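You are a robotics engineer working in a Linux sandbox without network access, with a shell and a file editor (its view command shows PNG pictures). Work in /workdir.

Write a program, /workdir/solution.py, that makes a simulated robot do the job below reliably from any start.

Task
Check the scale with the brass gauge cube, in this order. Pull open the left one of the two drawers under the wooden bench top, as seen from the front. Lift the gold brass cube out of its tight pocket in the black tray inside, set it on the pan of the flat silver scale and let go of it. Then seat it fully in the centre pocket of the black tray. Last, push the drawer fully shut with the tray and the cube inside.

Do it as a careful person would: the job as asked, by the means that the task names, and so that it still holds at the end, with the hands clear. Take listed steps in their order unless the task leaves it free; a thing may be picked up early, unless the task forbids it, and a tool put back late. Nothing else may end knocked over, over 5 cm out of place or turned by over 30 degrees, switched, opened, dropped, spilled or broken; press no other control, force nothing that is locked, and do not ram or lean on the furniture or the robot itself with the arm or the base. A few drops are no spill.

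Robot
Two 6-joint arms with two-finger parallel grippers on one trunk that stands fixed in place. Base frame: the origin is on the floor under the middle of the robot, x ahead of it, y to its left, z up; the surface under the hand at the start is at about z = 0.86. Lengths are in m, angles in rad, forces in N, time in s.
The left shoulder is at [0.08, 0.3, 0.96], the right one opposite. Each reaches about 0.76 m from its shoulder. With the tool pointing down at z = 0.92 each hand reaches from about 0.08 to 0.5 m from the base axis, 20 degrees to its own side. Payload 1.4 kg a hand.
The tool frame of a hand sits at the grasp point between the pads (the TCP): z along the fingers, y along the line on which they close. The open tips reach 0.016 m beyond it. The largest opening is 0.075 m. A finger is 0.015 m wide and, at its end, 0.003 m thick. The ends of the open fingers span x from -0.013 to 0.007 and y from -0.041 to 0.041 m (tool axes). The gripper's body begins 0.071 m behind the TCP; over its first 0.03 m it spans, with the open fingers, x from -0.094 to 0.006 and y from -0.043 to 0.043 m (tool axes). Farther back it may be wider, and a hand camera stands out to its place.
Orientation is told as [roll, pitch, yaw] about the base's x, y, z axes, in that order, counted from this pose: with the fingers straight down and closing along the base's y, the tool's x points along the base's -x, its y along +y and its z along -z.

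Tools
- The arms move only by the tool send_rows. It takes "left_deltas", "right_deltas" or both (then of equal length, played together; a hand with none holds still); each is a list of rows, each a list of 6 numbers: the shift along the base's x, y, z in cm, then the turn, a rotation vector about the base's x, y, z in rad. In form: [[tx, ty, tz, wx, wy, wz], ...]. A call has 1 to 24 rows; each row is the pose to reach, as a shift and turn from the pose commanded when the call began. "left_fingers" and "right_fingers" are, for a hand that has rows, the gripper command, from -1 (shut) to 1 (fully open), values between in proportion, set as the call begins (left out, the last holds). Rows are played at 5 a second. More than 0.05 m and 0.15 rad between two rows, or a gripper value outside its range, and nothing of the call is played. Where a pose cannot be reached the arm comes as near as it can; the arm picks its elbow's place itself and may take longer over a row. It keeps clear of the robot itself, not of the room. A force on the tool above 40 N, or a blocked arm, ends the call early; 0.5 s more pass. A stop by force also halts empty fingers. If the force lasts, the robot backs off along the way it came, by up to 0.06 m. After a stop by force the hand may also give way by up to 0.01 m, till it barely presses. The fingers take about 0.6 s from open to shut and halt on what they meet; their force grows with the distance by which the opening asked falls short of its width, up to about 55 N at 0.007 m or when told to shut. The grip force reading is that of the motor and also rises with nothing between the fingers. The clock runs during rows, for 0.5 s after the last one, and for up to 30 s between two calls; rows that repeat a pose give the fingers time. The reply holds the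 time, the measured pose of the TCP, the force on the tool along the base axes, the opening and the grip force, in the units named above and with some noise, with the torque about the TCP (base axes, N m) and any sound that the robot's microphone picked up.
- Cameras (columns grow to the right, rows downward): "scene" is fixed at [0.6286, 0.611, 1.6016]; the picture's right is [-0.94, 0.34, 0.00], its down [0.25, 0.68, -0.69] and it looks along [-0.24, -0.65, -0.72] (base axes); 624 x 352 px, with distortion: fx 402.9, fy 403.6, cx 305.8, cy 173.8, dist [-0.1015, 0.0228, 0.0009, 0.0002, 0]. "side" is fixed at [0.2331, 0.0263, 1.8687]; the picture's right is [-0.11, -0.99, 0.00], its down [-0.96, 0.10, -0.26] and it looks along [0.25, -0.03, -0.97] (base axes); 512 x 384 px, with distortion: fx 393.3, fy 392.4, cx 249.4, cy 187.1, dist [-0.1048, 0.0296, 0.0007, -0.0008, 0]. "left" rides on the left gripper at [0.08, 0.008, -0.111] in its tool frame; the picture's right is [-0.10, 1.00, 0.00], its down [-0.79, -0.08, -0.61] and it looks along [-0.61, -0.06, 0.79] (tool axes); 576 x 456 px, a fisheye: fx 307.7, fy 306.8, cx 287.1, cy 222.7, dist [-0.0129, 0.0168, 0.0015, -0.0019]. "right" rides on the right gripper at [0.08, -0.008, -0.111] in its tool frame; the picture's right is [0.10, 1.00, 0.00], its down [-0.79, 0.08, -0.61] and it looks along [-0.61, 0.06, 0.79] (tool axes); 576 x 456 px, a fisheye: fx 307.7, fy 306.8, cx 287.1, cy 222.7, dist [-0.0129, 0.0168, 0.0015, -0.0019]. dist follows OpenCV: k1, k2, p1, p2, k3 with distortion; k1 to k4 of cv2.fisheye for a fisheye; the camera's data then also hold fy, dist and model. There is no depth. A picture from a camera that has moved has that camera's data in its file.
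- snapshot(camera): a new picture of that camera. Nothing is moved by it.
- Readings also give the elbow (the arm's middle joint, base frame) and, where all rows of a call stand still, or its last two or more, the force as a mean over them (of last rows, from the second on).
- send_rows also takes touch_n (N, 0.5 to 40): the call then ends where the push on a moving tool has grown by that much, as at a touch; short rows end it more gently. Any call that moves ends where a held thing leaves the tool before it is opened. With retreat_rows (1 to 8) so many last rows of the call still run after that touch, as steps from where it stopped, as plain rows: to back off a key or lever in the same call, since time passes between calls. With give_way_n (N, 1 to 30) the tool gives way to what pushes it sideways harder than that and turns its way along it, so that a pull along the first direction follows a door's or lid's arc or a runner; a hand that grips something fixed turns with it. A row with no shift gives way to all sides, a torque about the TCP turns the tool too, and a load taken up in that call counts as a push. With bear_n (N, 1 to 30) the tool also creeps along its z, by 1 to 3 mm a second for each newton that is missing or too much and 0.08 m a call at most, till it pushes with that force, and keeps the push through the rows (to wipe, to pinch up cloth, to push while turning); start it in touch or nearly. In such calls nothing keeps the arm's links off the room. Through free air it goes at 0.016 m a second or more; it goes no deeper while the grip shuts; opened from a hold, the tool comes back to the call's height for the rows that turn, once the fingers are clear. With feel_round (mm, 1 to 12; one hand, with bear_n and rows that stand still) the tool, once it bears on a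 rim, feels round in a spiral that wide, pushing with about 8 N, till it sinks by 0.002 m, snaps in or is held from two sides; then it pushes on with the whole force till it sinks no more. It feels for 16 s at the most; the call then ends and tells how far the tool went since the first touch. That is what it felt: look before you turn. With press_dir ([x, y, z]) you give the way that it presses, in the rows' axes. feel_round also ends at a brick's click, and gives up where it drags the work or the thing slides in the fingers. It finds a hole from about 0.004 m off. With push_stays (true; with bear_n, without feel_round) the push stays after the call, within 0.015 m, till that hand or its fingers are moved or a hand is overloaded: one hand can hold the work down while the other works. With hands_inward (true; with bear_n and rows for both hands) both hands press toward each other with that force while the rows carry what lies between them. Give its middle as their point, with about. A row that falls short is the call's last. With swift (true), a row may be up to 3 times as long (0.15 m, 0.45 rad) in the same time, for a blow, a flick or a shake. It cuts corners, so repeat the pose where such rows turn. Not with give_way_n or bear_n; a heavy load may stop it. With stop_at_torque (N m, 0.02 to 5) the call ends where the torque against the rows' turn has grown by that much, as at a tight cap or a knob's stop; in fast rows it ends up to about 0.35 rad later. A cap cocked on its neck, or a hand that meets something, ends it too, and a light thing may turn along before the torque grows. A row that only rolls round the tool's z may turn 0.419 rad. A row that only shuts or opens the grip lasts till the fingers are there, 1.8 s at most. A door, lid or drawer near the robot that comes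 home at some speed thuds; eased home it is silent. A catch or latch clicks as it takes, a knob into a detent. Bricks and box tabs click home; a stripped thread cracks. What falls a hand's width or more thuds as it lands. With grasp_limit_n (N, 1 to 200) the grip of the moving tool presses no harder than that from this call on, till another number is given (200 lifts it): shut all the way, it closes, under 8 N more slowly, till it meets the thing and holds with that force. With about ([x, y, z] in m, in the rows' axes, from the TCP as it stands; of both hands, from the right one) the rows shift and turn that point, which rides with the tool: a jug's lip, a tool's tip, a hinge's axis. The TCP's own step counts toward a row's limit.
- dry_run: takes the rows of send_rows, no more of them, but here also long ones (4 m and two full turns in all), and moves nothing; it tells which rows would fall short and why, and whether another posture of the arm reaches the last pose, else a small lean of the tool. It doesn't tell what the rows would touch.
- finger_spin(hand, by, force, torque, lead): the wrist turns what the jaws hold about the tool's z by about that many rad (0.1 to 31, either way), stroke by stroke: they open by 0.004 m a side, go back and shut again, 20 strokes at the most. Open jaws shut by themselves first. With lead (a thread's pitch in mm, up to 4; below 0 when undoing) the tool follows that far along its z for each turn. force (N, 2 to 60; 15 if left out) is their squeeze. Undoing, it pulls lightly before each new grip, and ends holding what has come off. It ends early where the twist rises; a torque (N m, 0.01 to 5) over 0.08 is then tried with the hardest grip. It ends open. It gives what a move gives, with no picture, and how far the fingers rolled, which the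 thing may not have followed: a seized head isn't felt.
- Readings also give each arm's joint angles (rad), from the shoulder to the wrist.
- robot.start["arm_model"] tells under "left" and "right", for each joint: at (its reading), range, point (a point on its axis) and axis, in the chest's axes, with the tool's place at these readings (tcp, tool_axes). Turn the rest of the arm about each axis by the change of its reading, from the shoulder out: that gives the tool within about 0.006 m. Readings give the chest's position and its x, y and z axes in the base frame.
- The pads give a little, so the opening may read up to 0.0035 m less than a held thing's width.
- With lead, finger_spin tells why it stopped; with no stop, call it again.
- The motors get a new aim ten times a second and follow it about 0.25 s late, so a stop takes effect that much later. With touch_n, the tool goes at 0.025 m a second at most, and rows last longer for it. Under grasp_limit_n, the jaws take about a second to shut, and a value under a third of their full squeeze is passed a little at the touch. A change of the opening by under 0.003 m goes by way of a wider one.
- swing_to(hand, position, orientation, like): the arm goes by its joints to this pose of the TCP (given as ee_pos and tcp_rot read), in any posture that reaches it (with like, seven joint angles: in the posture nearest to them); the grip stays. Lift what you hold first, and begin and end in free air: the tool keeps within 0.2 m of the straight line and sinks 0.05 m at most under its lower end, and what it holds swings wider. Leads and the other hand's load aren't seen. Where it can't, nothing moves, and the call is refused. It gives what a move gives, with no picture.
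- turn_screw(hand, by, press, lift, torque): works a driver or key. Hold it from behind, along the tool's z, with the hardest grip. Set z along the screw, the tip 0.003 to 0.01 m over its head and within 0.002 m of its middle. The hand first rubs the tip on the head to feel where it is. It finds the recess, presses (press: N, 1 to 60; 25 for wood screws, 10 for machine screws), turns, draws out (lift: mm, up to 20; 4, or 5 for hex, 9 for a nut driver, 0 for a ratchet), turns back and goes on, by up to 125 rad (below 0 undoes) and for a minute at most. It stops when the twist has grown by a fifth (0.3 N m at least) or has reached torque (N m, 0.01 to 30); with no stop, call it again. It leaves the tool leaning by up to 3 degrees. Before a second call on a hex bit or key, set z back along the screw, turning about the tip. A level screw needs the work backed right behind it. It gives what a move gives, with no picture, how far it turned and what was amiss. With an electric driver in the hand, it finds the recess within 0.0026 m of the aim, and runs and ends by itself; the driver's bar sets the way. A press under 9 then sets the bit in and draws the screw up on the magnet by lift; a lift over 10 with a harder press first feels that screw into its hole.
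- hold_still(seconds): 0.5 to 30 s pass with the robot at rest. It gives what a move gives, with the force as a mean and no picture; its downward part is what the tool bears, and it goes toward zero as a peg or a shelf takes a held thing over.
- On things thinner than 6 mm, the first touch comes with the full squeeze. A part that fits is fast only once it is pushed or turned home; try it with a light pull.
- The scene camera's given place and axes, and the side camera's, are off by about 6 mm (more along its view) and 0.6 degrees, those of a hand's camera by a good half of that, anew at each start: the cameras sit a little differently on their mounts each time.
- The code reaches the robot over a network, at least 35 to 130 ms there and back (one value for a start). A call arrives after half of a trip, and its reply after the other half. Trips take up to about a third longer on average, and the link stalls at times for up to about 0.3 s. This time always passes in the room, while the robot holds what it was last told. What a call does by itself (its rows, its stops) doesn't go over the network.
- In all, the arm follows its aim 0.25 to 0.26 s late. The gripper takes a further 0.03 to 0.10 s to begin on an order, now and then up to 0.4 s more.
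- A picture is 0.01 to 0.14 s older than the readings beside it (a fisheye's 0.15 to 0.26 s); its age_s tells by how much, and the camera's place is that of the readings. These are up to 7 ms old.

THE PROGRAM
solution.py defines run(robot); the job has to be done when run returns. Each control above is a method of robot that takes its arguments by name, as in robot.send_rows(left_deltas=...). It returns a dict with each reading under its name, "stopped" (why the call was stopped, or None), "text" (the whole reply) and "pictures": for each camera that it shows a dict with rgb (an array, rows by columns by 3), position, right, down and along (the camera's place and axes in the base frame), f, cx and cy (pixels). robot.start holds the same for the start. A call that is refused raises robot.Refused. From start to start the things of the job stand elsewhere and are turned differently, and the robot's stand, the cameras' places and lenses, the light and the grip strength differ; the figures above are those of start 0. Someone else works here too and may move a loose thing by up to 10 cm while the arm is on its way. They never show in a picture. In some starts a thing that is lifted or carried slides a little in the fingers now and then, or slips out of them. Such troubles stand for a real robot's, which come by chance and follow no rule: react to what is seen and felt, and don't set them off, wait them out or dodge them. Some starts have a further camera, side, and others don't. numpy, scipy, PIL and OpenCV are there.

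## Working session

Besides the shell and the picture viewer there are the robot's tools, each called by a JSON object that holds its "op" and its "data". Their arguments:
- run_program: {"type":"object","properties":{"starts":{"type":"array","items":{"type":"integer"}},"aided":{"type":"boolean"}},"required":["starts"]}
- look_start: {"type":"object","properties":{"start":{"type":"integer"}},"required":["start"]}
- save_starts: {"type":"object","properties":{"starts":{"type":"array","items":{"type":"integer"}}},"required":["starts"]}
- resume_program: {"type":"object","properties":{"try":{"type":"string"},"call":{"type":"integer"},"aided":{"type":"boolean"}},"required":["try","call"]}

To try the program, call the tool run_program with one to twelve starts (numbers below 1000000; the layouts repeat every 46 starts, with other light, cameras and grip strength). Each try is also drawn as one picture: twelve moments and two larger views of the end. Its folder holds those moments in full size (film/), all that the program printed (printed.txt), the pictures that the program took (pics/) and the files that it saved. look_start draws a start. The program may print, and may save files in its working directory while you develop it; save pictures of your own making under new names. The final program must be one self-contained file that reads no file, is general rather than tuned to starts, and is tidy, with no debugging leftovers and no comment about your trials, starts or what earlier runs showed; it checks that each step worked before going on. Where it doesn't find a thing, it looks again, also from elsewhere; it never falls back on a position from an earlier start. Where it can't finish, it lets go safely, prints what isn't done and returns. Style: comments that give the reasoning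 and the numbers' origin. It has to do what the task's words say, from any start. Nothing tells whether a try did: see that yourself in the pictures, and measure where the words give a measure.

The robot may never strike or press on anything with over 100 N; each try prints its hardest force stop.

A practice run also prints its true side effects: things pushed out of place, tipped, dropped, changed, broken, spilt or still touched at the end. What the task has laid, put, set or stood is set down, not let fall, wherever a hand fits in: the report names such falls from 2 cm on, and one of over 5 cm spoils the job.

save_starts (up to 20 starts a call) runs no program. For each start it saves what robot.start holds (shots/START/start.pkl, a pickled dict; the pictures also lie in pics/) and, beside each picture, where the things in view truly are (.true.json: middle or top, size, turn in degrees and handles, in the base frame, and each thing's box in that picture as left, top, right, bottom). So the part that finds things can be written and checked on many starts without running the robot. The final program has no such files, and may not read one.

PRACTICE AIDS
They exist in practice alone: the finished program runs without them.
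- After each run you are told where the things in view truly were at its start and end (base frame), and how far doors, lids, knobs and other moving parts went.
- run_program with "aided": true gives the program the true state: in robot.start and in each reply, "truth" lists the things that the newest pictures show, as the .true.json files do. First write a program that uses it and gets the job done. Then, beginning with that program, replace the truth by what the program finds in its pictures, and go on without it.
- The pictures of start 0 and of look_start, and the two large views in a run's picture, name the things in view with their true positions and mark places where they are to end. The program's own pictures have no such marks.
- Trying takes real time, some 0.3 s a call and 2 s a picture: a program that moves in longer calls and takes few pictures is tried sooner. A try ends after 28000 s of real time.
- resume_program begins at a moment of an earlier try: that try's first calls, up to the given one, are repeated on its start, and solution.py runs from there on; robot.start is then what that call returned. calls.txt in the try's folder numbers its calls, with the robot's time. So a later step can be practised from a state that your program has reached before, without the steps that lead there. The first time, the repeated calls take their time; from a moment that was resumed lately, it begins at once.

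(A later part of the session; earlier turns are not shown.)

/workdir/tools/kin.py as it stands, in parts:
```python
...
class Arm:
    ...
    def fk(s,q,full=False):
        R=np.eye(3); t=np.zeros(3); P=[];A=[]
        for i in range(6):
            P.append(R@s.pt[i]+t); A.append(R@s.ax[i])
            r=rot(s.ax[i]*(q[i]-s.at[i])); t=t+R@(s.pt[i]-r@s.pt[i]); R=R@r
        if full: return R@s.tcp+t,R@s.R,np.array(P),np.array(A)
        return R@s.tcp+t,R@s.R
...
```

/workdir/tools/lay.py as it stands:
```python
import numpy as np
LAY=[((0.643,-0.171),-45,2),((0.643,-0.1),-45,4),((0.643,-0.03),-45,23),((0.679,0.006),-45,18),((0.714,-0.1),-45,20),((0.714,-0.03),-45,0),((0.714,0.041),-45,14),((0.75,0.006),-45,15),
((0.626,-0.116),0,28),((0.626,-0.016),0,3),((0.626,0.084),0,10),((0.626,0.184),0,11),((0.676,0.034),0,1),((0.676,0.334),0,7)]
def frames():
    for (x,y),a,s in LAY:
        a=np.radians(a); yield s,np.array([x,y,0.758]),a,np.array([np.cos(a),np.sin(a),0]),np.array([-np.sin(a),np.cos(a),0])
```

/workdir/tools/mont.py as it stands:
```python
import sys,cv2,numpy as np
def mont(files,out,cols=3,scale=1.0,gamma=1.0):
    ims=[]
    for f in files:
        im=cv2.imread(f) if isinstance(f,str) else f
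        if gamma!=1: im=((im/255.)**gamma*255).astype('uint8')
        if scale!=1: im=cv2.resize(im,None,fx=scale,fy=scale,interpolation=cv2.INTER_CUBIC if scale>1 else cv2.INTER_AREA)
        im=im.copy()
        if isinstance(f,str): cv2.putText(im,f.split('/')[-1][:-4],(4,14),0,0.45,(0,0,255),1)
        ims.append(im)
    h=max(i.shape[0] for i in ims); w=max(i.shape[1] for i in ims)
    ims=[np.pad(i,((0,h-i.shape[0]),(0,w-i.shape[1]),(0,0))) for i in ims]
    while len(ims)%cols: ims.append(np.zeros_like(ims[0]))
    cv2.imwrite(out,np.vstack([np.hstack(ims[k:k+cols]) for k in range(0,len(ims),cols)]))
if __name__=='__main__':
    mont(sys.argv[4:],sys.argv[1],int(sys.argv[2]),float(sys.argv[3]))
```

View /workdir/pics/m_scene_1.png

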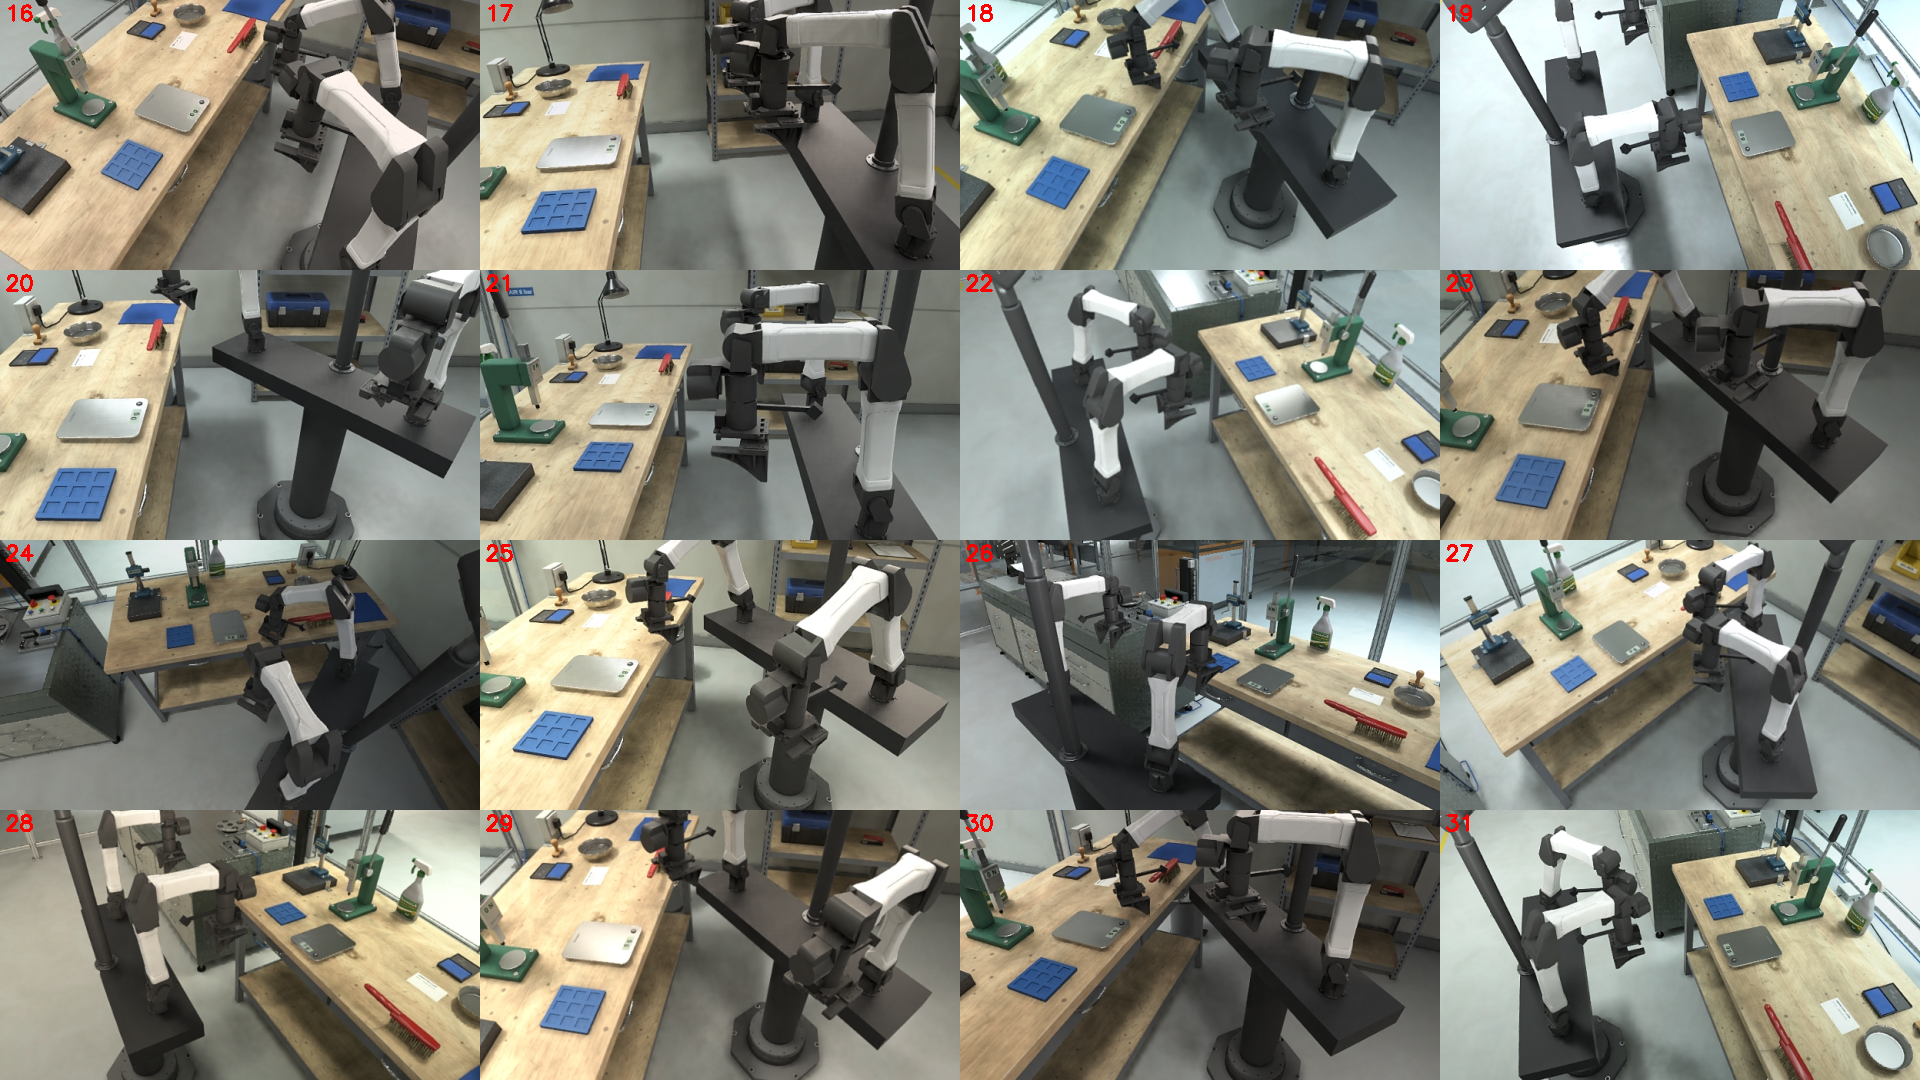

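View /workdir/pics/m_scene_2.png

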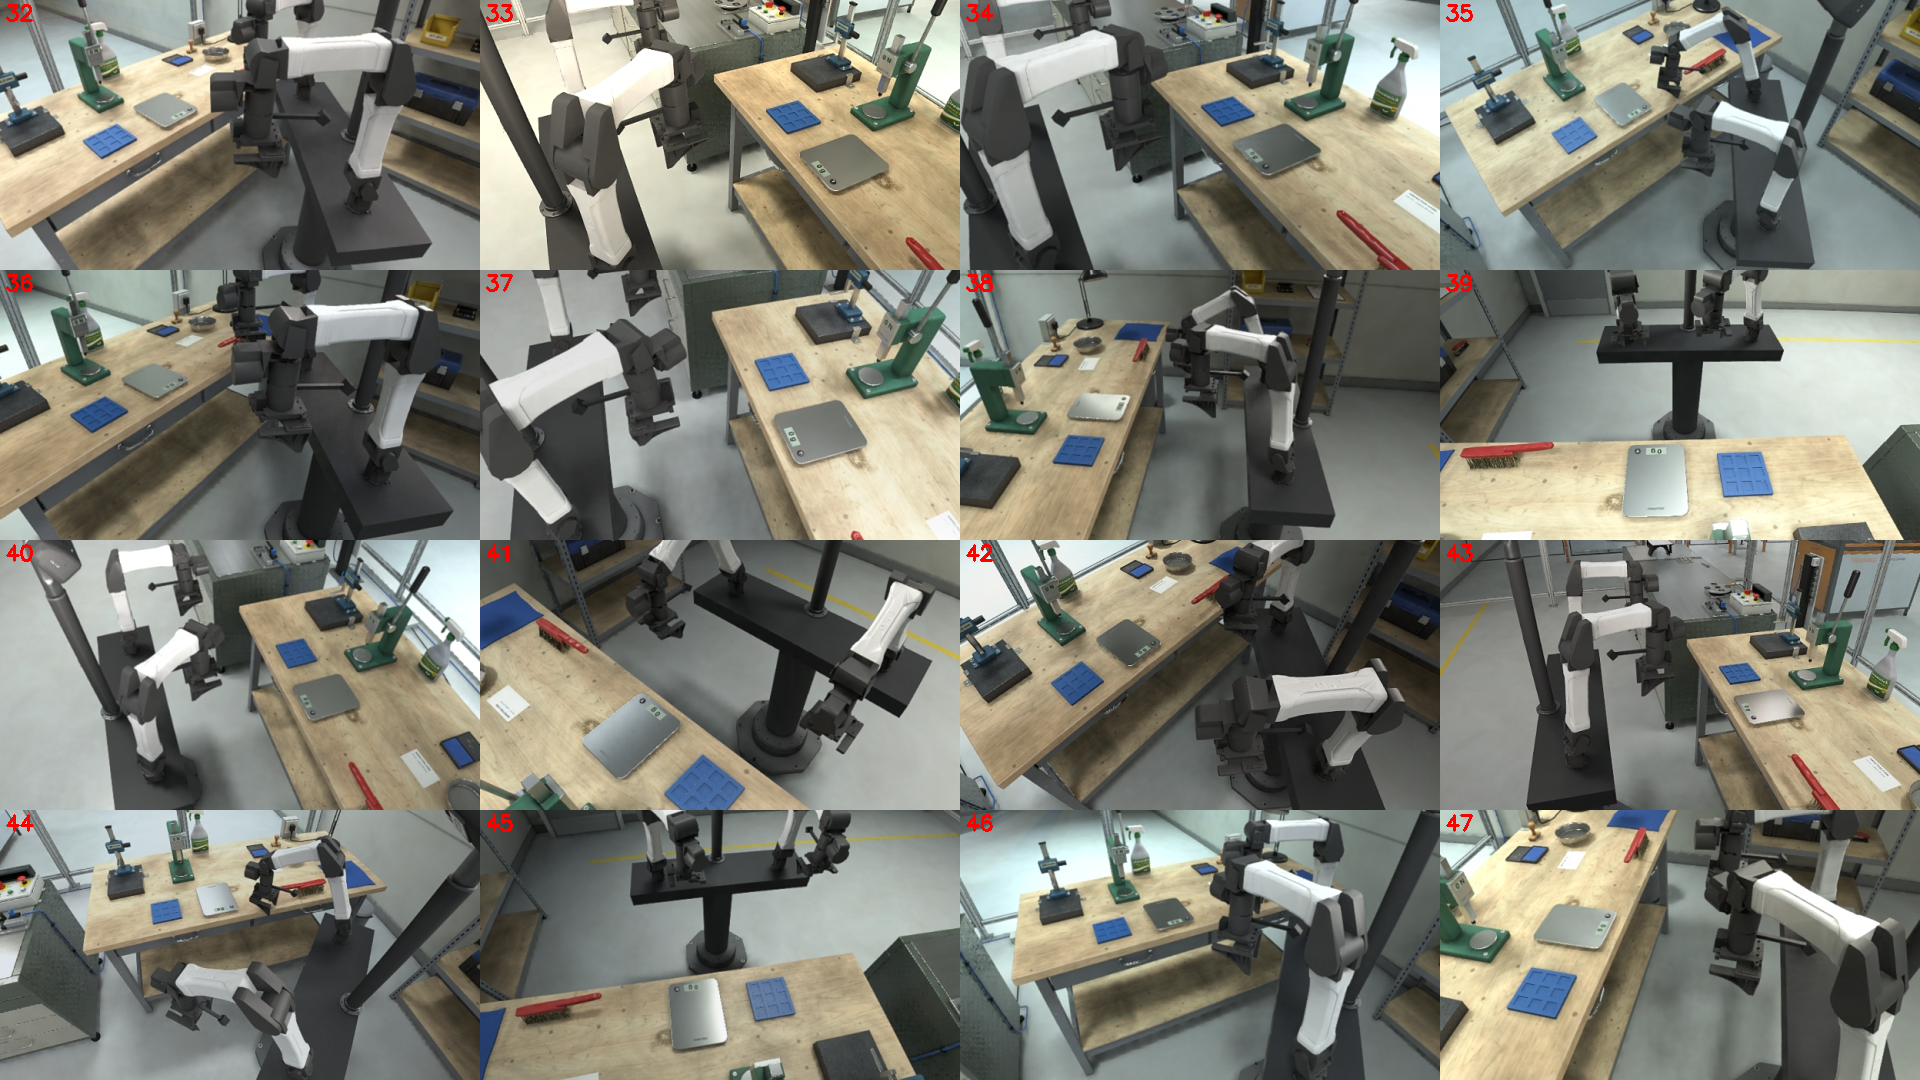

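```bash
cd /workdir; mkdir -p src; cat > src/core0.py <<'E'
import numpy as np, pickle, itertools
import cv2
from scipy.spatial.transform import Rotation
np.set_printoptions(precision=4,suppress=True,linewidth=200)
UP=np.array([0.,0,1]); DOWN_POSE=np.diag([-1.,1,-1]); deg=np.pi/180
def turn(v): return Rotation.from_rotvec(np.array(v,float)).as_matrix()
def turn_vector(R): return Rotation.from_matrix(R).as_rotvec()
def about(axis,angle):
    angle=np.asarray(angle,float); R=np.zeros(angle.shape+(3,3)); i,j=(axis+1)%3,(axis+2)%3
    R[...,axis,axis]=1; R[...,i,i]=R[...,j,j]=np.cos(angle); R[...,j,i]=np.sin(angle); R[...,i,j]=-np.sin(angle)
    return R
def tool(yaw,tilt): return about(2,yaw)@about(1,-np.asarray(tilt))@DOWN_POSE
BASE={'left':np.array([0.06,0.3,0.96]),'right':np.array([0.06,-0.3,0.96])}
UPPER=0.264; FORE=np.hypot(0.245,0.06); WRIST=0.074; HAND=np.array([0.044,0,0.1663])
LOW=np.array([-2.5,-1.535,0,-1.535,-1.535,-2.059]); HIGH=np.array([2.5,2.059,2.81,1.535,1.535,2.059])
CRANK=np.arctan2(0.06,0.245)
def joints_for(side,p,R):
    w=p-R@HAND-BASE[side]
    az=np.arctan2(w[...,1],w[...,0])
    M=about(2,-az)@R@DOWN_POSE
    pitch=np.arctan2(M[...,0,2],M[...,2,2]); sway=-np.arcsin(np.clip(M[...,1,2],-1,1)); roll=np.arctan2(M[...,1,0],M[...,1,1])
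    r=np.hypot(w[...,0],w[...,1])-0.02+WRIST*np.sin(pitch); z=w[...,2]+WRIST*np.cos(pitch)
    c=(r*r+z*z-UPPER**2-FORE**2)/(2*UPPER*FORE)
    bend=np.arccos(np.clip(c,-1,1))
    lift=np.arctan2(r,z)-np.arctan2(FORE*np.sin(bend),UPPER+FORE*np.cos(bend))
    q=np.stack([az,lift,bend,pitch-lift-bend-CRANK+np.pi,sway,roll],-1)
    slack=np.minimum(q-LOW,HIGH-q); slack[...,2]=np.where(c>1,1-c,slack[...,2])
    return q,slack
def pose_of(side,q):
    az,lift,bend,nod,sway,roll=np.moveaxis(q,-1,0)
    pitch=nod+lift+bend+CRANK-np.pi
    Z=about(2,az)
    def at(r,z): return BASE[side]+Z[...,:,0]*r[...,None]+UP*z[...,None]
    r=0.02+UPPER*np.sin(lift); z=UPPER*np.cos(lift); elbow=at(r,z)
    r=r+FORE*np.sin(lift+bend); z=z+FORE*np.cos(lift+bend); knuckle=at(r,z)
    w=at(r-WRIST*np.sin(pitch),z-WRIST*np.cos(pitch))
    R=Z@about(1,pitch)@about(0,sway)@about(2,roll)@DOWN_POSE
    return w+R@HAND,R,elbow,knuckle
LOG=[]
def things(r):
    return {x['name']:x for x in r['truth']}
class Hand:
    def __init__(s,robot,side):
        s.robot=robot; s.side=side; s.read(robot.start); s.aim_p,s.aim_R=s.p.copy(),s.R.copy()
    def read(s,r):
        s.reply=r; s.p=np.array(r[s.side+'_ee_pos']); s.R=Rotation.from_euler('xyz',r[s.side+'_tcp_rot']).as_matrix()@DOWN_POSE
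        s.gap=r[s.side+'_finger_gap']; s.force=np.array(r[s.side+'_ft_force'])
    def follow(s,poses,gap=None,tag='',**kw):
        if gap is not None: kw[s.side+'_fingers']=float(np.clip(gap/0.0375-1,-1,1))
        for i in range(0,len(poses),24):
            part=poses[i:i+24]
            rows=[np.r_[(p-s.aim_p)*100,turn_vector(R@s.aim_R.T)].tolist() for p,R in part]
            r=s.robot.send_rows(**{s.side+'_deltas':rows},**kw); s.read(r)
            extra=[l for l in r['text'].split('\n') if not l.startswith(('left','right','chest','time_s')) or 'short' in l]
            if r['stopped']:
                path=[(s.aim_p,s.aim_R)]+list(part)
                k=int(np.argmin([np.linalg.norm(p-s.p) for p,_ in path])); s.aim_p,s.aim_R=path[k]
            else: s.aim_p,s.aim_R=part[-1]
            print(f'{s.side[0]} {tag} t={r["time_s"]} p={s.p} err={((s.p-s.aim_p)*1000).round(1)} {(turn_vector(s.R@s.aim_R.T)/deg).round(1)} F={s.force} gap={s.gap} {r[s.side+"_grip_force"]} q={joints_for(s.side,s.p,s.R)[0].round(2)}',extra or '')
            LOG.append((tag,s.side,s.aim_p,s.aim_R,r))
            if r['stopped']: return False
        return True
    def line(s,p,R=None,step=0.025,hold=0,**kw):
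        R=s.aim_R if R is None else R; w=turn_vector(R@s.aim_R.T); p=np.array(p,float)
        n=int(max(1,np.ceil(np.linalg.norm(p-s.aim_p)/step),np.ceil(np.linalg.norm(w)/0.12)))
        return s.follow([(s.aim_p+(p-s.aim_p)*k/n,turn(w*k/n)@s.aim_R) for k in list(range(1,n+1))+[n]*hold],**kw)
    def swing(s,p,R,hold=0,**kw):
        a=joints_for(s.side,s.aim_p,s.aim_R)[0]; b,sl=joints_for(s.side,np.array(p,float),R)
        if sl.min()<0: print('UNREACHABLE',p,sl)
        for n in range(1,200):
            P,Q=pose_of(s.side,np.linspace(a,b,n+1))[:2]
            if np.linalg.norm(np.diff(P,axis=0),axis=1).max()<0.04 and np.linalg.norm(turn_vector(Q[1:]@Q[:-1].transpose(0,2,1)),axis=1).max()<0.14: break
        poses=list(zip(P,Q))[1:]
        return s.follow(poses+poses[-1:]*hold,**kw)
    def snap(s,tag,cam=None):
        r=s.robot.snapshot(camera=cam or s.side); LOG.append((tag,s.side,s.p,s.R,dict(r,gap=s.gap))); return r
def save(): pickle.dump(LOG,open('log.pkl','wb'))
def handle_pose(yaw,tilt,roll,swivel): return tool(yaw,tilt)@about(2,roll*np.pi/2)@about(1,swivel)
E
python3 - <<'E'
import sys; sys.path[:0]=['tools','src']
from core0 import *
import kin
from lay import *
rng=np.random.default_rng(0)
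for h in ['left','right']:
    a=kin.Arm(h)
    for k in range(3):
        q=np.array([rng.uniform(-1,1),rng.uniform(0,1.5),rng.uniform(0.5,2),rng.uniform(-1,1),rng.uniform(0.5,2.6),rng.uniform(-2,2)])
        p,R=a.fk(q); j,sl=joints_for(h,p,R); p2,R2=pose_of(h,j)[:2]
        print(q,j,np.abs(p2-p).max(),np.abs(R2-R).max())
for s,H,yaw,u,v in frames():
    best=[]
    for h in BASE:
      for roll in (1,-1):
        for sw in range(-30,31,10):
          for dv in (-0.02,0,0.02):
            ts=np.arange(15,86,2.5)
            ds=np.array([-0.0,0.05,0.1,0.2,0.3,0.38]); tmin=np.array([60,50,40,30,25,20])
            P=H+dv*v-ds[:,None,None]*u; R=handle_pose(yaw,ts*deg,roll,sw*deg)[None]
            q,sl=joints_for(h,P+0*R[...,0],R); sl[...,2]-=0.3
            m=np.where(ts>=tmin[:,None],sl.min(-1),-9)
            best.append((round(min(m.max(1).min(),0.5)-0.003*abs(sw)-2*abs(dv),3),h,roll,sw,dv,ts[m.argmax(1)],q[0,m[0].argmax()].round(2)))
    best.sort(key=lambda x:-x[0]); print(s,H[:2],best[0])
E
```

```text
[ 0.2739  0.4047  0.5615 -0.9669  2.2079  1.651 ] [-0.2737  0.4017  0.3273  5.3132  0.6372  1.6513] 5.551115123125783e-17 7.008282842946301e-16
[ 0.2133  1.0942  1.3154  0.8701  2.2133 -1.989 ] [-0.2131  1.0934  1.0767  0.8694  0.6426 -1.9893] 1.1102230246251565e-16 4.440892098500626e-16
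[ 0.7148  0.0504  1.5945 -0.6487  2.3127  0.1658] [-0.7149  0.0494  1.3557 -0.6492  0.742   0.1658] 1.1102230246251565e-16 3.3306690738754696e-16
[-0.4006  0.634   0.5425 -0.7514  1.9083  0.5888] [-0.4005  0.6347  0.3008 -0.7504 -0.3375 -0.5887] 0.0 3.3306690738754696e-16
[0.2308 0.5755 1.9958 0.9617 1.9396 0.6018] [ 0.2311  0.5754  1.7561  0.9616 -0.3687 -0.6022] 5.551115123125783e-17 1.942890293094024e-16
[ 0.3769  0.5834  0.7026  0.443   1.6032 -0.759 ] [ 0.3771  0.5836  0.4622  0.4431 -0.0327  0.759 ] 1.1102230246251565e-16 4.440892098500626e-16
2 [ 0.643 -0.171] (0.44, 'right', -1, -20, 0, array([62.5, 55. , 47.5, 42.5, 25. , 20. ]), array([ 0.45,  1.23,  1.07, -0.34, -0.74,  0.94]))
4 [ 0.643 -0.1  ] (0.37, 'right', -1, -30, -0.02, array([60. , 52.5, 45. , 37.5, 25. , 20. ]), array([ 0.53,  1.18,  1.17, -0.45, -0.64,  0.92]))
23 [ 0.643 -0.03 ] (np.float64(0.463), 'left', -1, 0, 0, array([72.5, 52.5, 40. , 30. , 25. , 20. ]), array([-0.36,  1.41,  0.91, -0.65, -0.41,  1.43]))
18 [0.679 0.006] (np.float64(0.463), 'left', -1, -10, 0, array([72.5, 55. , 42.5, 30. , 25. , 20. ]), array([-0.32,  1.42,  0.87, -0.65, -0.27,  1.43]))
20 [ 0.714 -0.1  ] (np.float64(0.116), 'right', -1, -30, -0.02, array([67.5, 67.5, 65. , 65. , 25. , 20. ]), array([ 0.48,  1.47,  0.65, -0.36, -0.66,  1.09]))
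0 [ 0.714 -0.03 ] (np.float64(0.224), 'left', -1, -30, -0.02, array([72.5, 55. , 40. , 30. , 25. , 20. ]), array([-0.49,  1.53,  0.65, -0.58,  0.24,  1.48]))
14 [0.714 0.041] (np.float64(0.429), 'left', -1, -20, 0, array([72.5, 57.5, 45. , 30. , 25. , 20. ]), array([-0.28,  1.46,  0.79, -0.63, -0.13,  1.42]))
15 [0.75  0.006] (np.float64(0.015), 'left', 1, 10, -0.02, array([72.5, 85. , 80. , 70. , 65. , 62.5]), array([-0.45,  1.64,  0.41, -0.41, -0.14, -1.67]))
28 [ 0.626 -0.116] (0.44, 'right', -1, 20, 0, array([65., 50., 40., 30., 25., 20.]), array([ 0.57,  1.3 ,  1.  , -0.33, -0.85,  1.22]))
3 [ 0.626 -0.016] (0.5, 'left', 1, 0, 0, array([72.5, 65. , 52.5, 35. , 25. , 20. ]), array([-0.72,  1.43,  0.84, -0.53,  0.68, -1.31]))
10 [0.626 0.084] (0.47, 'left', 1, 10, 0, array([65., 50., 40., 30., 25., 20.]), array([-0.6 ,  1.26,  1.09, -0.44,  0.7 , -1.25]))
11 [0.626 0.184] (0.41, 'left', 1, 30, 0, array([60., 50., 40., 30., 25., 20.]), array([-0.48,  1.28,  0.99, -0.17,  0.91, -1.19]))
1 [0.676 0.034] (0.47, 'left', 1, -10, 0, array([72.5, 55. , 42.5, 30. , 25. , 20. ]), array([-0.55,  1.39,  0.94, -0.68,  0.35, -1.4 ]))
7 [0.676 0.334] (np.float64(0.259), 'left', -1, 30, 0.02, array([72.5, 50. , 40. , 30. , 25. , 20. ]), array([ 0.34,  1.42,  0.93, -0.61, -0.84,  1.42]))
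```

```bash
cd /workdir; sed -i 's|pitch-lift-bend-CRANK+np.pi,sway|(pitch-lift-bend-CRANK)%(2*np.pi)-np.pi,sway|' src/core0.py
python3 - <<'E'
import sys; sys.path[:0]=['tools','src']
from core0 import *
print(joints_for('right',np.array([0.40,-0.12,0.90]),tool(0,0)))
for y,t,p in [(-80,80,[0.44,0.0,0.97]),(-70,75,[0.42,0.02,0.97]),(-60,75,[0.42,0.04,0.97])]:
    print(joints_for('left',np.array(p),tool(y*deg,t*deg)))
print(joints_for('right',np.array([0.40,-0.12,0.90]),tool(90*deg,0)))
E
cat src/core0.py > solution.py; cat >> solution.py <<'E'
def run(robot):
    L,Rr=Hand(robot,'left'),Hand(robot,'right')
    try:
        Rr.swing([0.40,-0.14,0.90],tool(0,0),gap=0.025)
        L.swing([0.44,0.02,0.97],tool(-80*deg,80*deg)); L.snap('side')
        Rr.swing([0.40,-0.14,0.90],tool(-90*deg,0)); L.snap('front')
        Rr.line(Rr.aim_p,gap=0.075,hold=2); L.snap('front open')
        Rr.line(Rr.aim_p,gap=0.0,hold=3); Rr.snap('shut')
        L.swing([0.3,0.4,1.1],tool(0,30*deg))
        P=np.array([0.45,-0.1,0.76]); R=tool(0,10*deg)
        Rr.swing(P,R,gap=0.03)
        for d in [(2,0,0),(2,0,0),(2,0,0),(2,0,0),(-2,0,0),(-2,0,0),(-2,0,0),(-2,0,0),(0,2,0),(0,2,0),(0,2,0),(0,2,0),(0,-2,0),(0,-2,0),(0,-2,0),(0,-2,0)]:
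            Rr.line(Rr.aim_p+np.array(d)/1000,tag=str(d))
        for k,off in enumerate([(0,0,0),(2,0,0),(0,2,0),(0,0,0)]):
            Q=P+np.array(off)/1000
            Rr.line(Q+0.02*UP,tag='up'); Rr.line(Q,step=0.005,tag='down'+str(off)); Rr.line(Q-0.005*UP,step=0.002,tag='more')
        for k,off in enumerate([(0,0,0),(2,0,0),(0,2,0),(0,0,0)]):
            Q=P+np.array(off)/1000
            Rr.line(Q+0.02*UP,tag='up')
            q=joints_for('right',Q,R)[0]; amp=np.array([.012,.012,.012,.03,.03,.03])*1.3
            seq=[q+amp*(-1)**i*(1-i/10) for i in range(11)]
            Rr.follow([pose_of('right',x)[:2] for x in seq for _ in range(2)],tag='dither'+str(off))
    finally: save()
E
```

```text
(array([ 0.4383,  0.6236,  1.0825,  1.1954, -0.    , -0.4383]), array([2.0617, 1.4354, 1.0825, 0.3396, 1.535 , 1.6207]))
(array([-0.3929,  0.3279,  1.8536, -0.5339, -0.98  , -0.266 ]), array([2.1071, 1.7311, 0.9564, 1.0011, 0.555 , 1.793 ]))
(array([-0.4248,  0.1502,  2.0042, -0.4577, -0.7627, -0.2589]), array([2.0752, 1.6852, 0.8058, 1.0773, 0.7723, 1.8001]))
(array([-0.4296,  0.0647,  2.1176, -0.5341, -0.5936, -0.1818]), array([2.0704, 1.5997, 0.6924, 1.0009, 0.9414, 1.8772]))
(array([ 0.5826,  0.5537,  1.1934,  1.1543, -0.    ,  0.9882]), array([1.9174, 1.5053, 1.1934, 0.3807, 1.535 , 1.0708]))
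```

{"op": "run_program", "data": {"starts": [6]}}

```text
start 6: the program crashed; ended at 46 s after 41 calls; force stops 0; side effects: none; picture: runs/007_start6/film.png
truly, at the start (base frame, m): left inspection bench drawer middle [0.869, 0.034, 0.737], slid to 0.0 (shut 0.0, open 0.445); parts scale pan top [0.818, -0.15, 0.878], turned -90.0 degrees
truly, at the end (base frame, m): left inspection bench drawer middle [0.869, 0.034, 0.737], slid to 0.0 (shut 0.0, open 0.445); parts scale pan top [0.818, -0.15, 0.878], turned -90.0 degrees; parts scale tare button middle [0.714, -0.205, 0.879], slid to -0.0 (shut 0.0, open 0.002); parts scale middle [0.8, -0.15, 0.869], turned -90.0 degrees; blue cube tray middle [0.79, 0.1, 0.865], turned -90.0 degrees
truly, parts that move: left inspection bench drawer slides from 0 (shut) to 445 (open) mm: 0 at the start, 0 to 0 on the way, 0 at the end; parts scale tare button slides from 0 (shut) to 2 (open) mm: -0 at the start, -0 to -0 on the way, -0 at the end
4 3.7 5.4] [ 0.5 -0.5 -0.1] F=[-0.7  1.1  0.4] gap=0.0301 0.1 q=[ 0.46  0.87  1.23  0.64 -0.07 -0.46] 
r up t=35.3 p=[ 0.4463 -0.0995  0.7699] err=[ -5.7   0.5 -10.1] [-0.3  1.1 -0. ] F=[ 3.7  2.3 -3.3] gap=0.0301 0.1 q=[ 0.46  0.85  1.21  0.7  -0.07 -0.46] 
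r down(2, 0, 0) t=36.9 p=[ 0.4543 -0.0969  0.7671] err=[2.3 3.1 7.1] [ 0.6 -0.8 -0.1] F=[-1.1  0.6  2.4] gap=0.0301 0.0 q=[ 0.46  0.86  1.21  0.66 -0.07 -0.46] 
r more t=38.0 p=[ 0.4533 -0.0974  0.7613] err=[1.3 2.6 6.3] [ 0.5 -0.6 -0.1] F=[-0.3 -0.5  1.3] gap=0.0301 0.1 q=[ 0.46  0.87  1.22  0.64 -0.07 -0.46] 
r up t=39.0 p=[ 0.4448 -0.1001  0.7697] err=[ -5.2  -2.1 -10.3] [-0.4  1.2  0. ] F=[ 1.4  0.3 -2. ] gap=0.0301 0.1 q=[ 0.46  0.85  1.22  0.7  -0.07 -0.46] 
r down(0, 2, 0) t=40.6 p=[ 0.4528 -0.096   0.7665] err=[2.8 2.  6.5] [ 0.6 -0.7 -0. ] F=[-2.  -1.   2.6] gap=0.0301 0.1 q=[ 0.46  0.86  1.22  0.65 -0.07 -0.46] 
r more t=41.7 p=[ 0.4521 -0.096   0.7614] err=[2.1 2.  6.4] [ 0.5 -0.5  0.1] F=[-1.  -0.8  1.9] gap=0.0301 0.0 q=[ 0.46  0.87  1.22  0.64 -0.07 -0.46] 
r up t=42.7 p=[ 0.4449 -0.1009  0.7702] err=[-5.1 -0.9 -9.8] [-0.4  1.2  0. ] F=[ 0.6  0.9 -2.9] gap=0.0301 0.0 q=[ 0.46  0.85  1.22  0.7  -0.07 -0.45] 
r down(0, 0, 0) t=44.3 p=[ 0.4527 -0.0971  0.7664] err=[2.7 2.9 6.4] [ 0.6 -0.7 -0. ] F=[-1.1 -1.4  1.9] gap=0.0301 0.2 q=[ 0.46  0.85  1.22  0.65 -0.07 -0.46] 
r more t=45.4 p=[ 0.4517 -0.0977  0.7608] err=[1.7 2.3 5.8] [ 0.5 -0.6 -0. ] F=[-0.5  0.1  1.9] gap=0.0301 0.1 q=[ 0.46  0.86  1.23  0.64 -0.07 -0.46] 
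r up t=46.4 p=[ 0.4443 -0.1007  0.7691] err=[ -5.7  -0.7 -10.9] [-0.4  1.2  0. ] F=[-0.4 -0.6 -3.5] gap=0.0301 0.0 q=[ 0.46  0.85  1.22  0.7  -0.07 -0.46] 
Traceback (most recent call last):
  File "solution.py", line 100, in run
    Rr.follow([pose_of('right',x)[:2] for x in seq for _ in range(2)],tag='dither'+str(off))
    ~~~~~~~~~^^^^^^^^^^^^^^^^^^^^^^^^^^^^^^^^^^^^^^^^^^^^^^^^^^^^^^^^^^^^^^^^^^^^^^^^^^^^^^^
  File "solution.py", line 53, in follow
    r=s.robot.send_rows(**{s.side+'_deltas':rows},**kw); s.read(r)
Refused: row 3 steps farther than a row can; nothing moved
```

```bash
cd /workdir; cut -c1-200 runs/007_start6/printed.txt | head -28; python3 tools/mont.py pics/a.png 2 1.6 $(ls runs/007_start6/pics/*.png | grep -v /000_)
```

```text
r  t=1.8 p=[ 0.3966 -0.1398  0.9033] err=[-3.4  0.2  3.3] [ 0.2 -0.  -0.1] F=[-7.6 -2.4 -1.2] gap=0.0247 0.1 q=[ 0.4   0.57  1.15  1.18  0.   -0.4 ] 
l  t=5.4 p=[0.4431 0.0222 0.9744] err=[3.1 2.2 4.4] [-0.2 -0.2  0.6] F=[ 2.4 -0.1  1.8] gap=0.075 0.1 q=[-0.34  0.3   1.87 -0.51 -1.02 -0.29] 
r  t=8.5 p=[ 0.3985 -0.1383  0.8965] err=[-1.5  1.7 -3.5] [-0.1  0.5  0.7] F=[4.4 1.9 1.1] gap=0.0247 0.0 q=[ 0.33  0.38  1.46  1.07  0.   -1.89] 
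r  t=10.1 p=[ 0.3985 -0.1386  0.8965] err=[-1.5  1.4 -3.5] [-0.1  0.5  0.7] F=[ 3.8  2.9 -0.1] gap=0.0746 0.0 q=[ 0.33  0.38  1.46  1.07  0.   -1.89] 
r  t=11.9 p=[ 0.3985 -0.1387  0.8965] err=[-1.5  1.3 -3.5] [-0.1  0.5  0.6] F=[ 3.6  0.9 -0.7] gap=0.0001 40.1 q=[ 0.33  0.38  1.46  1.07  0.   -1.89] 
l  t=15.4 p=[0.3009 0.3991 1.0961] err=[ 0.9 -0.9 -3.9] [-0.4  0.3 -0.1] F=[1.4 0.9 0.6] gap=0.075 0.1 q=[ 0.47 -0.22  1.34  1.32 -0.23 -0.42] 
r  t=18.5 p=[ 0.4505 -0.1008  0.764 ] err=[ 0.5 -0.8  4. ] [ 0.4 -0.2 -0.6] F=[1.5 0.5 0.5] gap=0.0301 0.0 q=[ 0.46  0.85  1.23  0.65 -0.07 -0.46] 
r (2, 0, 0) t=19.3 p=[ 0.4519 -0.1006  0.7642] err=[-0.1 -0.6  4.2] [ 0.4 -0.3 -0.4] F=[-4.9 -2.8  1.4] gap=0.0301 0.0 q=[ 0.45  0.86  1.23  0.65 -0.07 -0.46] 
r (2, 0, 0) t=20.1 p=[ 0.454  -0.0999  0.7636] err=[0.  0.1 3.6] [ 0.5 -0.5 -0.4] F=[-3.5 -2.3  1.2] gap=0.0301 0.1 q=[ 0.45  0.86  1.22  0.65 -0.07 -0.46] 
r (2, 0, 0) t=20.8 p=[ 0.4561 -0.0997  0.7642] err=[0.1 0.3 4.2] [ 0.5 -0.5 -0.4] F=[-7.4 -3.4  0.7] gap=0.0301 0.0 q=[ 0.45  0.87  1.21  0.66 -0.07 -0.45] 
r (2, 0, 0) t=21.6 p=[ 0.4573 -0.0992  0.7633] err=[-0.7  0.8  3.3] [ 0.5 -0.6 -0.4] F=[-4.  -1.6  0.5] gap=0.0301 0.1 q=[ 0.45  0.87  1.2   0.66 -0.07 -0.45] 
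r (-2, 0, 0) t=22.4 p=[ 0.4573 -0.0989  0.7635] err=[1.3 1.1 3.5] [ 0.5 -0.6 -0.4] F=[-2.1 -0.8  0.9] gap=0.0301 0.1 q=[ 0.45  0.87  1.2   0.66 -0.07 -0.45] 
r (-2, 0, 0) t=23.1 p=[ 0.4553 -0.0992  0.7621] err=[1.3 0.8 2.1] [ 0.4 -0.3 -0.3] F=[1.8 1.6 0.3] gap=0.0301 0.0 q=[ 0.45  0.87  1.21  0.66 -0.07 -0.45] 
r (-2, 0, 0) t=23.9 p=[ 0.4534 -0.1     0.7608] err=[1.4 0.  0.8] [ 0.2  0.  -0.3] F=[ 3.1  0.8 -1. ] gap=0.0301 0.1 q=[ 0.45  0.88  1.21  0.66 -0.07 -0.45] 
r (-2, 0, 0) t=24.7 p=[ 0.4501 -0.101   0.7581] err=[ 0.1 -1.  -1.9] [ 0.   0.3 -0.2] F=[ 2.5  0.7 -0.9] gap=0.0301 0.0 q=[ 0.46  0.87  1.23  0.65 -0.08 -0.45] 
r (0, 2, 0) t=25.4 p=[ 0.4493 -0.0995  0.7583] err=[-0.7 -1.5 -1.7] [ 0.   0.4 -0.1] F=[ 0.2  0.8 -0.4] gap=0.0301 0.0 q=[ 0.46  0.87  1.22  0.65 -0.07 -0.46] 
r (0, 2, 0) t=26.2 p=[ 0.4488 -0.0981  0.7582] err=[-1.2 -2.1 -1.8] [0.  0.3 0. ] F=[ 0.1  0.  -0.2] gap=0.0301 0.0 q=[ 0.46  0.87  1.22  0.65 -0.08 -0.46] 
r (0, 2, 0) t=27.0 p=[ 0.4487 -0.0961  0.7588] err=[-1.3 -2.1 -1.2] [0.1 0.2 0. ] F=[-3.2 -1.6  0.2] gap=0.0301 0.1 q=[ 0.47  0.87  1.22  0.65 -0.07 -0.46] 
r (0, 2, 0) t=27.7 p=[ 0.4499 -0.0941  0.7602] err=[-0.1 -2.1  0.2] [0.3 0.  0. ] F=[-2.9 -1.4 -0.3] gap=0.0301 0.0 q=[ 0.47  0.87  1.21  0.66 -0.07 -0.46] 
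r (0, -2, 0) t=28.5 p=[ 0.4502 -0.0944  0.7602] err=[ 0.2 -0.4  0.2] [0.3 0.  0. ] F=[-0.6  0.  -0.1] gap=0.0301 0.0 q=[ 0.47  0.87  1.21  0.66 -0.07 -0.46] 
r (0, -2, 0) t=29.3 p=[ 0.4506 -0.0948  0.7604] err=[0.6 1.2 0.4] [ 0.3  0.  -0.1] F=[ 1.3 -0.2  0. ] gap=0.0301 0.1 q=[ 0.47  0.88  1.21  0.66 -0.07 -0.46] 
r (0, -2, 0) t=30.0 p=[ 0.4497 -0.0962  0.7595] err=[-0.3  1.8 -0.5] [ 0.2  0.2 -0.1] F=[2.2 1.1 0. ] gap=0.0301 0.1 q=[ 0.47  0.87  1.22  0.66 -0.07 -0.46] 
r (0, -2, 0) t=30.8 p=[ 0.449  -0.0975  0.7589] err=[-1.   2.5 -1.1] [ 0.1  0.3 -0.1] F=[ 3.   1.8 -0.2] gap=0.0301 0.1 q=[ 0.46  0.87  1.22  0.65 -0.07 -0.46] 
r up t=31.6 p=[ 0.4445 -0.0994  0.7725] err=[-5.5  0.6 -7.5] [-0.3  1.1 -0. ] F=[ 0.3 -0.4 -2.8] gap=0.0301 0.1 q=[ 0.46  0.84  1.22  0.7  -0.07 -0.46] 
r down(0, 0, 0) t=33.1 p=[ 0.4517 -0.0965  0.7665] err=[1.7 3.5 6.5] [ 0.6 -0.6 -0.1] F=[0.7 0.8 1.9] gap=0.0301 0.1 q=[ 0.46  0.85  1.22  0.65 -0.07 -0.46] 
r more t=34.3 p=[ 0.4514 -0.0963  0.7604] err=[1.4 3.7 5.4] [ 0.5 -0.5 -0.1] F=[-0.7  1.1  0.4] gap=0.0301 0.1 q=[ 0.46  0.87  1.23  0.64 -0.07 -0.46] 
r up t=35.3 p=[ 0.4463 -0.0995  0.7699] err=[ -5.7   0.5 -10.1] [-0.3  1.1 -0. ] F=[ 3.7  2.3 -3.3] gap=0.0301 0.1 q=[ 0.46  0.85  1.21  0.7  -0.07 -0.46] 
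r down(2, 0, 0) t=36.9 p=[ 0.4543 -0.0969  0.7671] err=[2.3 3.1 7.1] [ 0.6 -0.8 -0.1] F=[-1.1  0.6  2.4] gap=0.0301 0.0 q=[ 0.46  0.86  1.21  0.66 -0.07 -0.46] 
```

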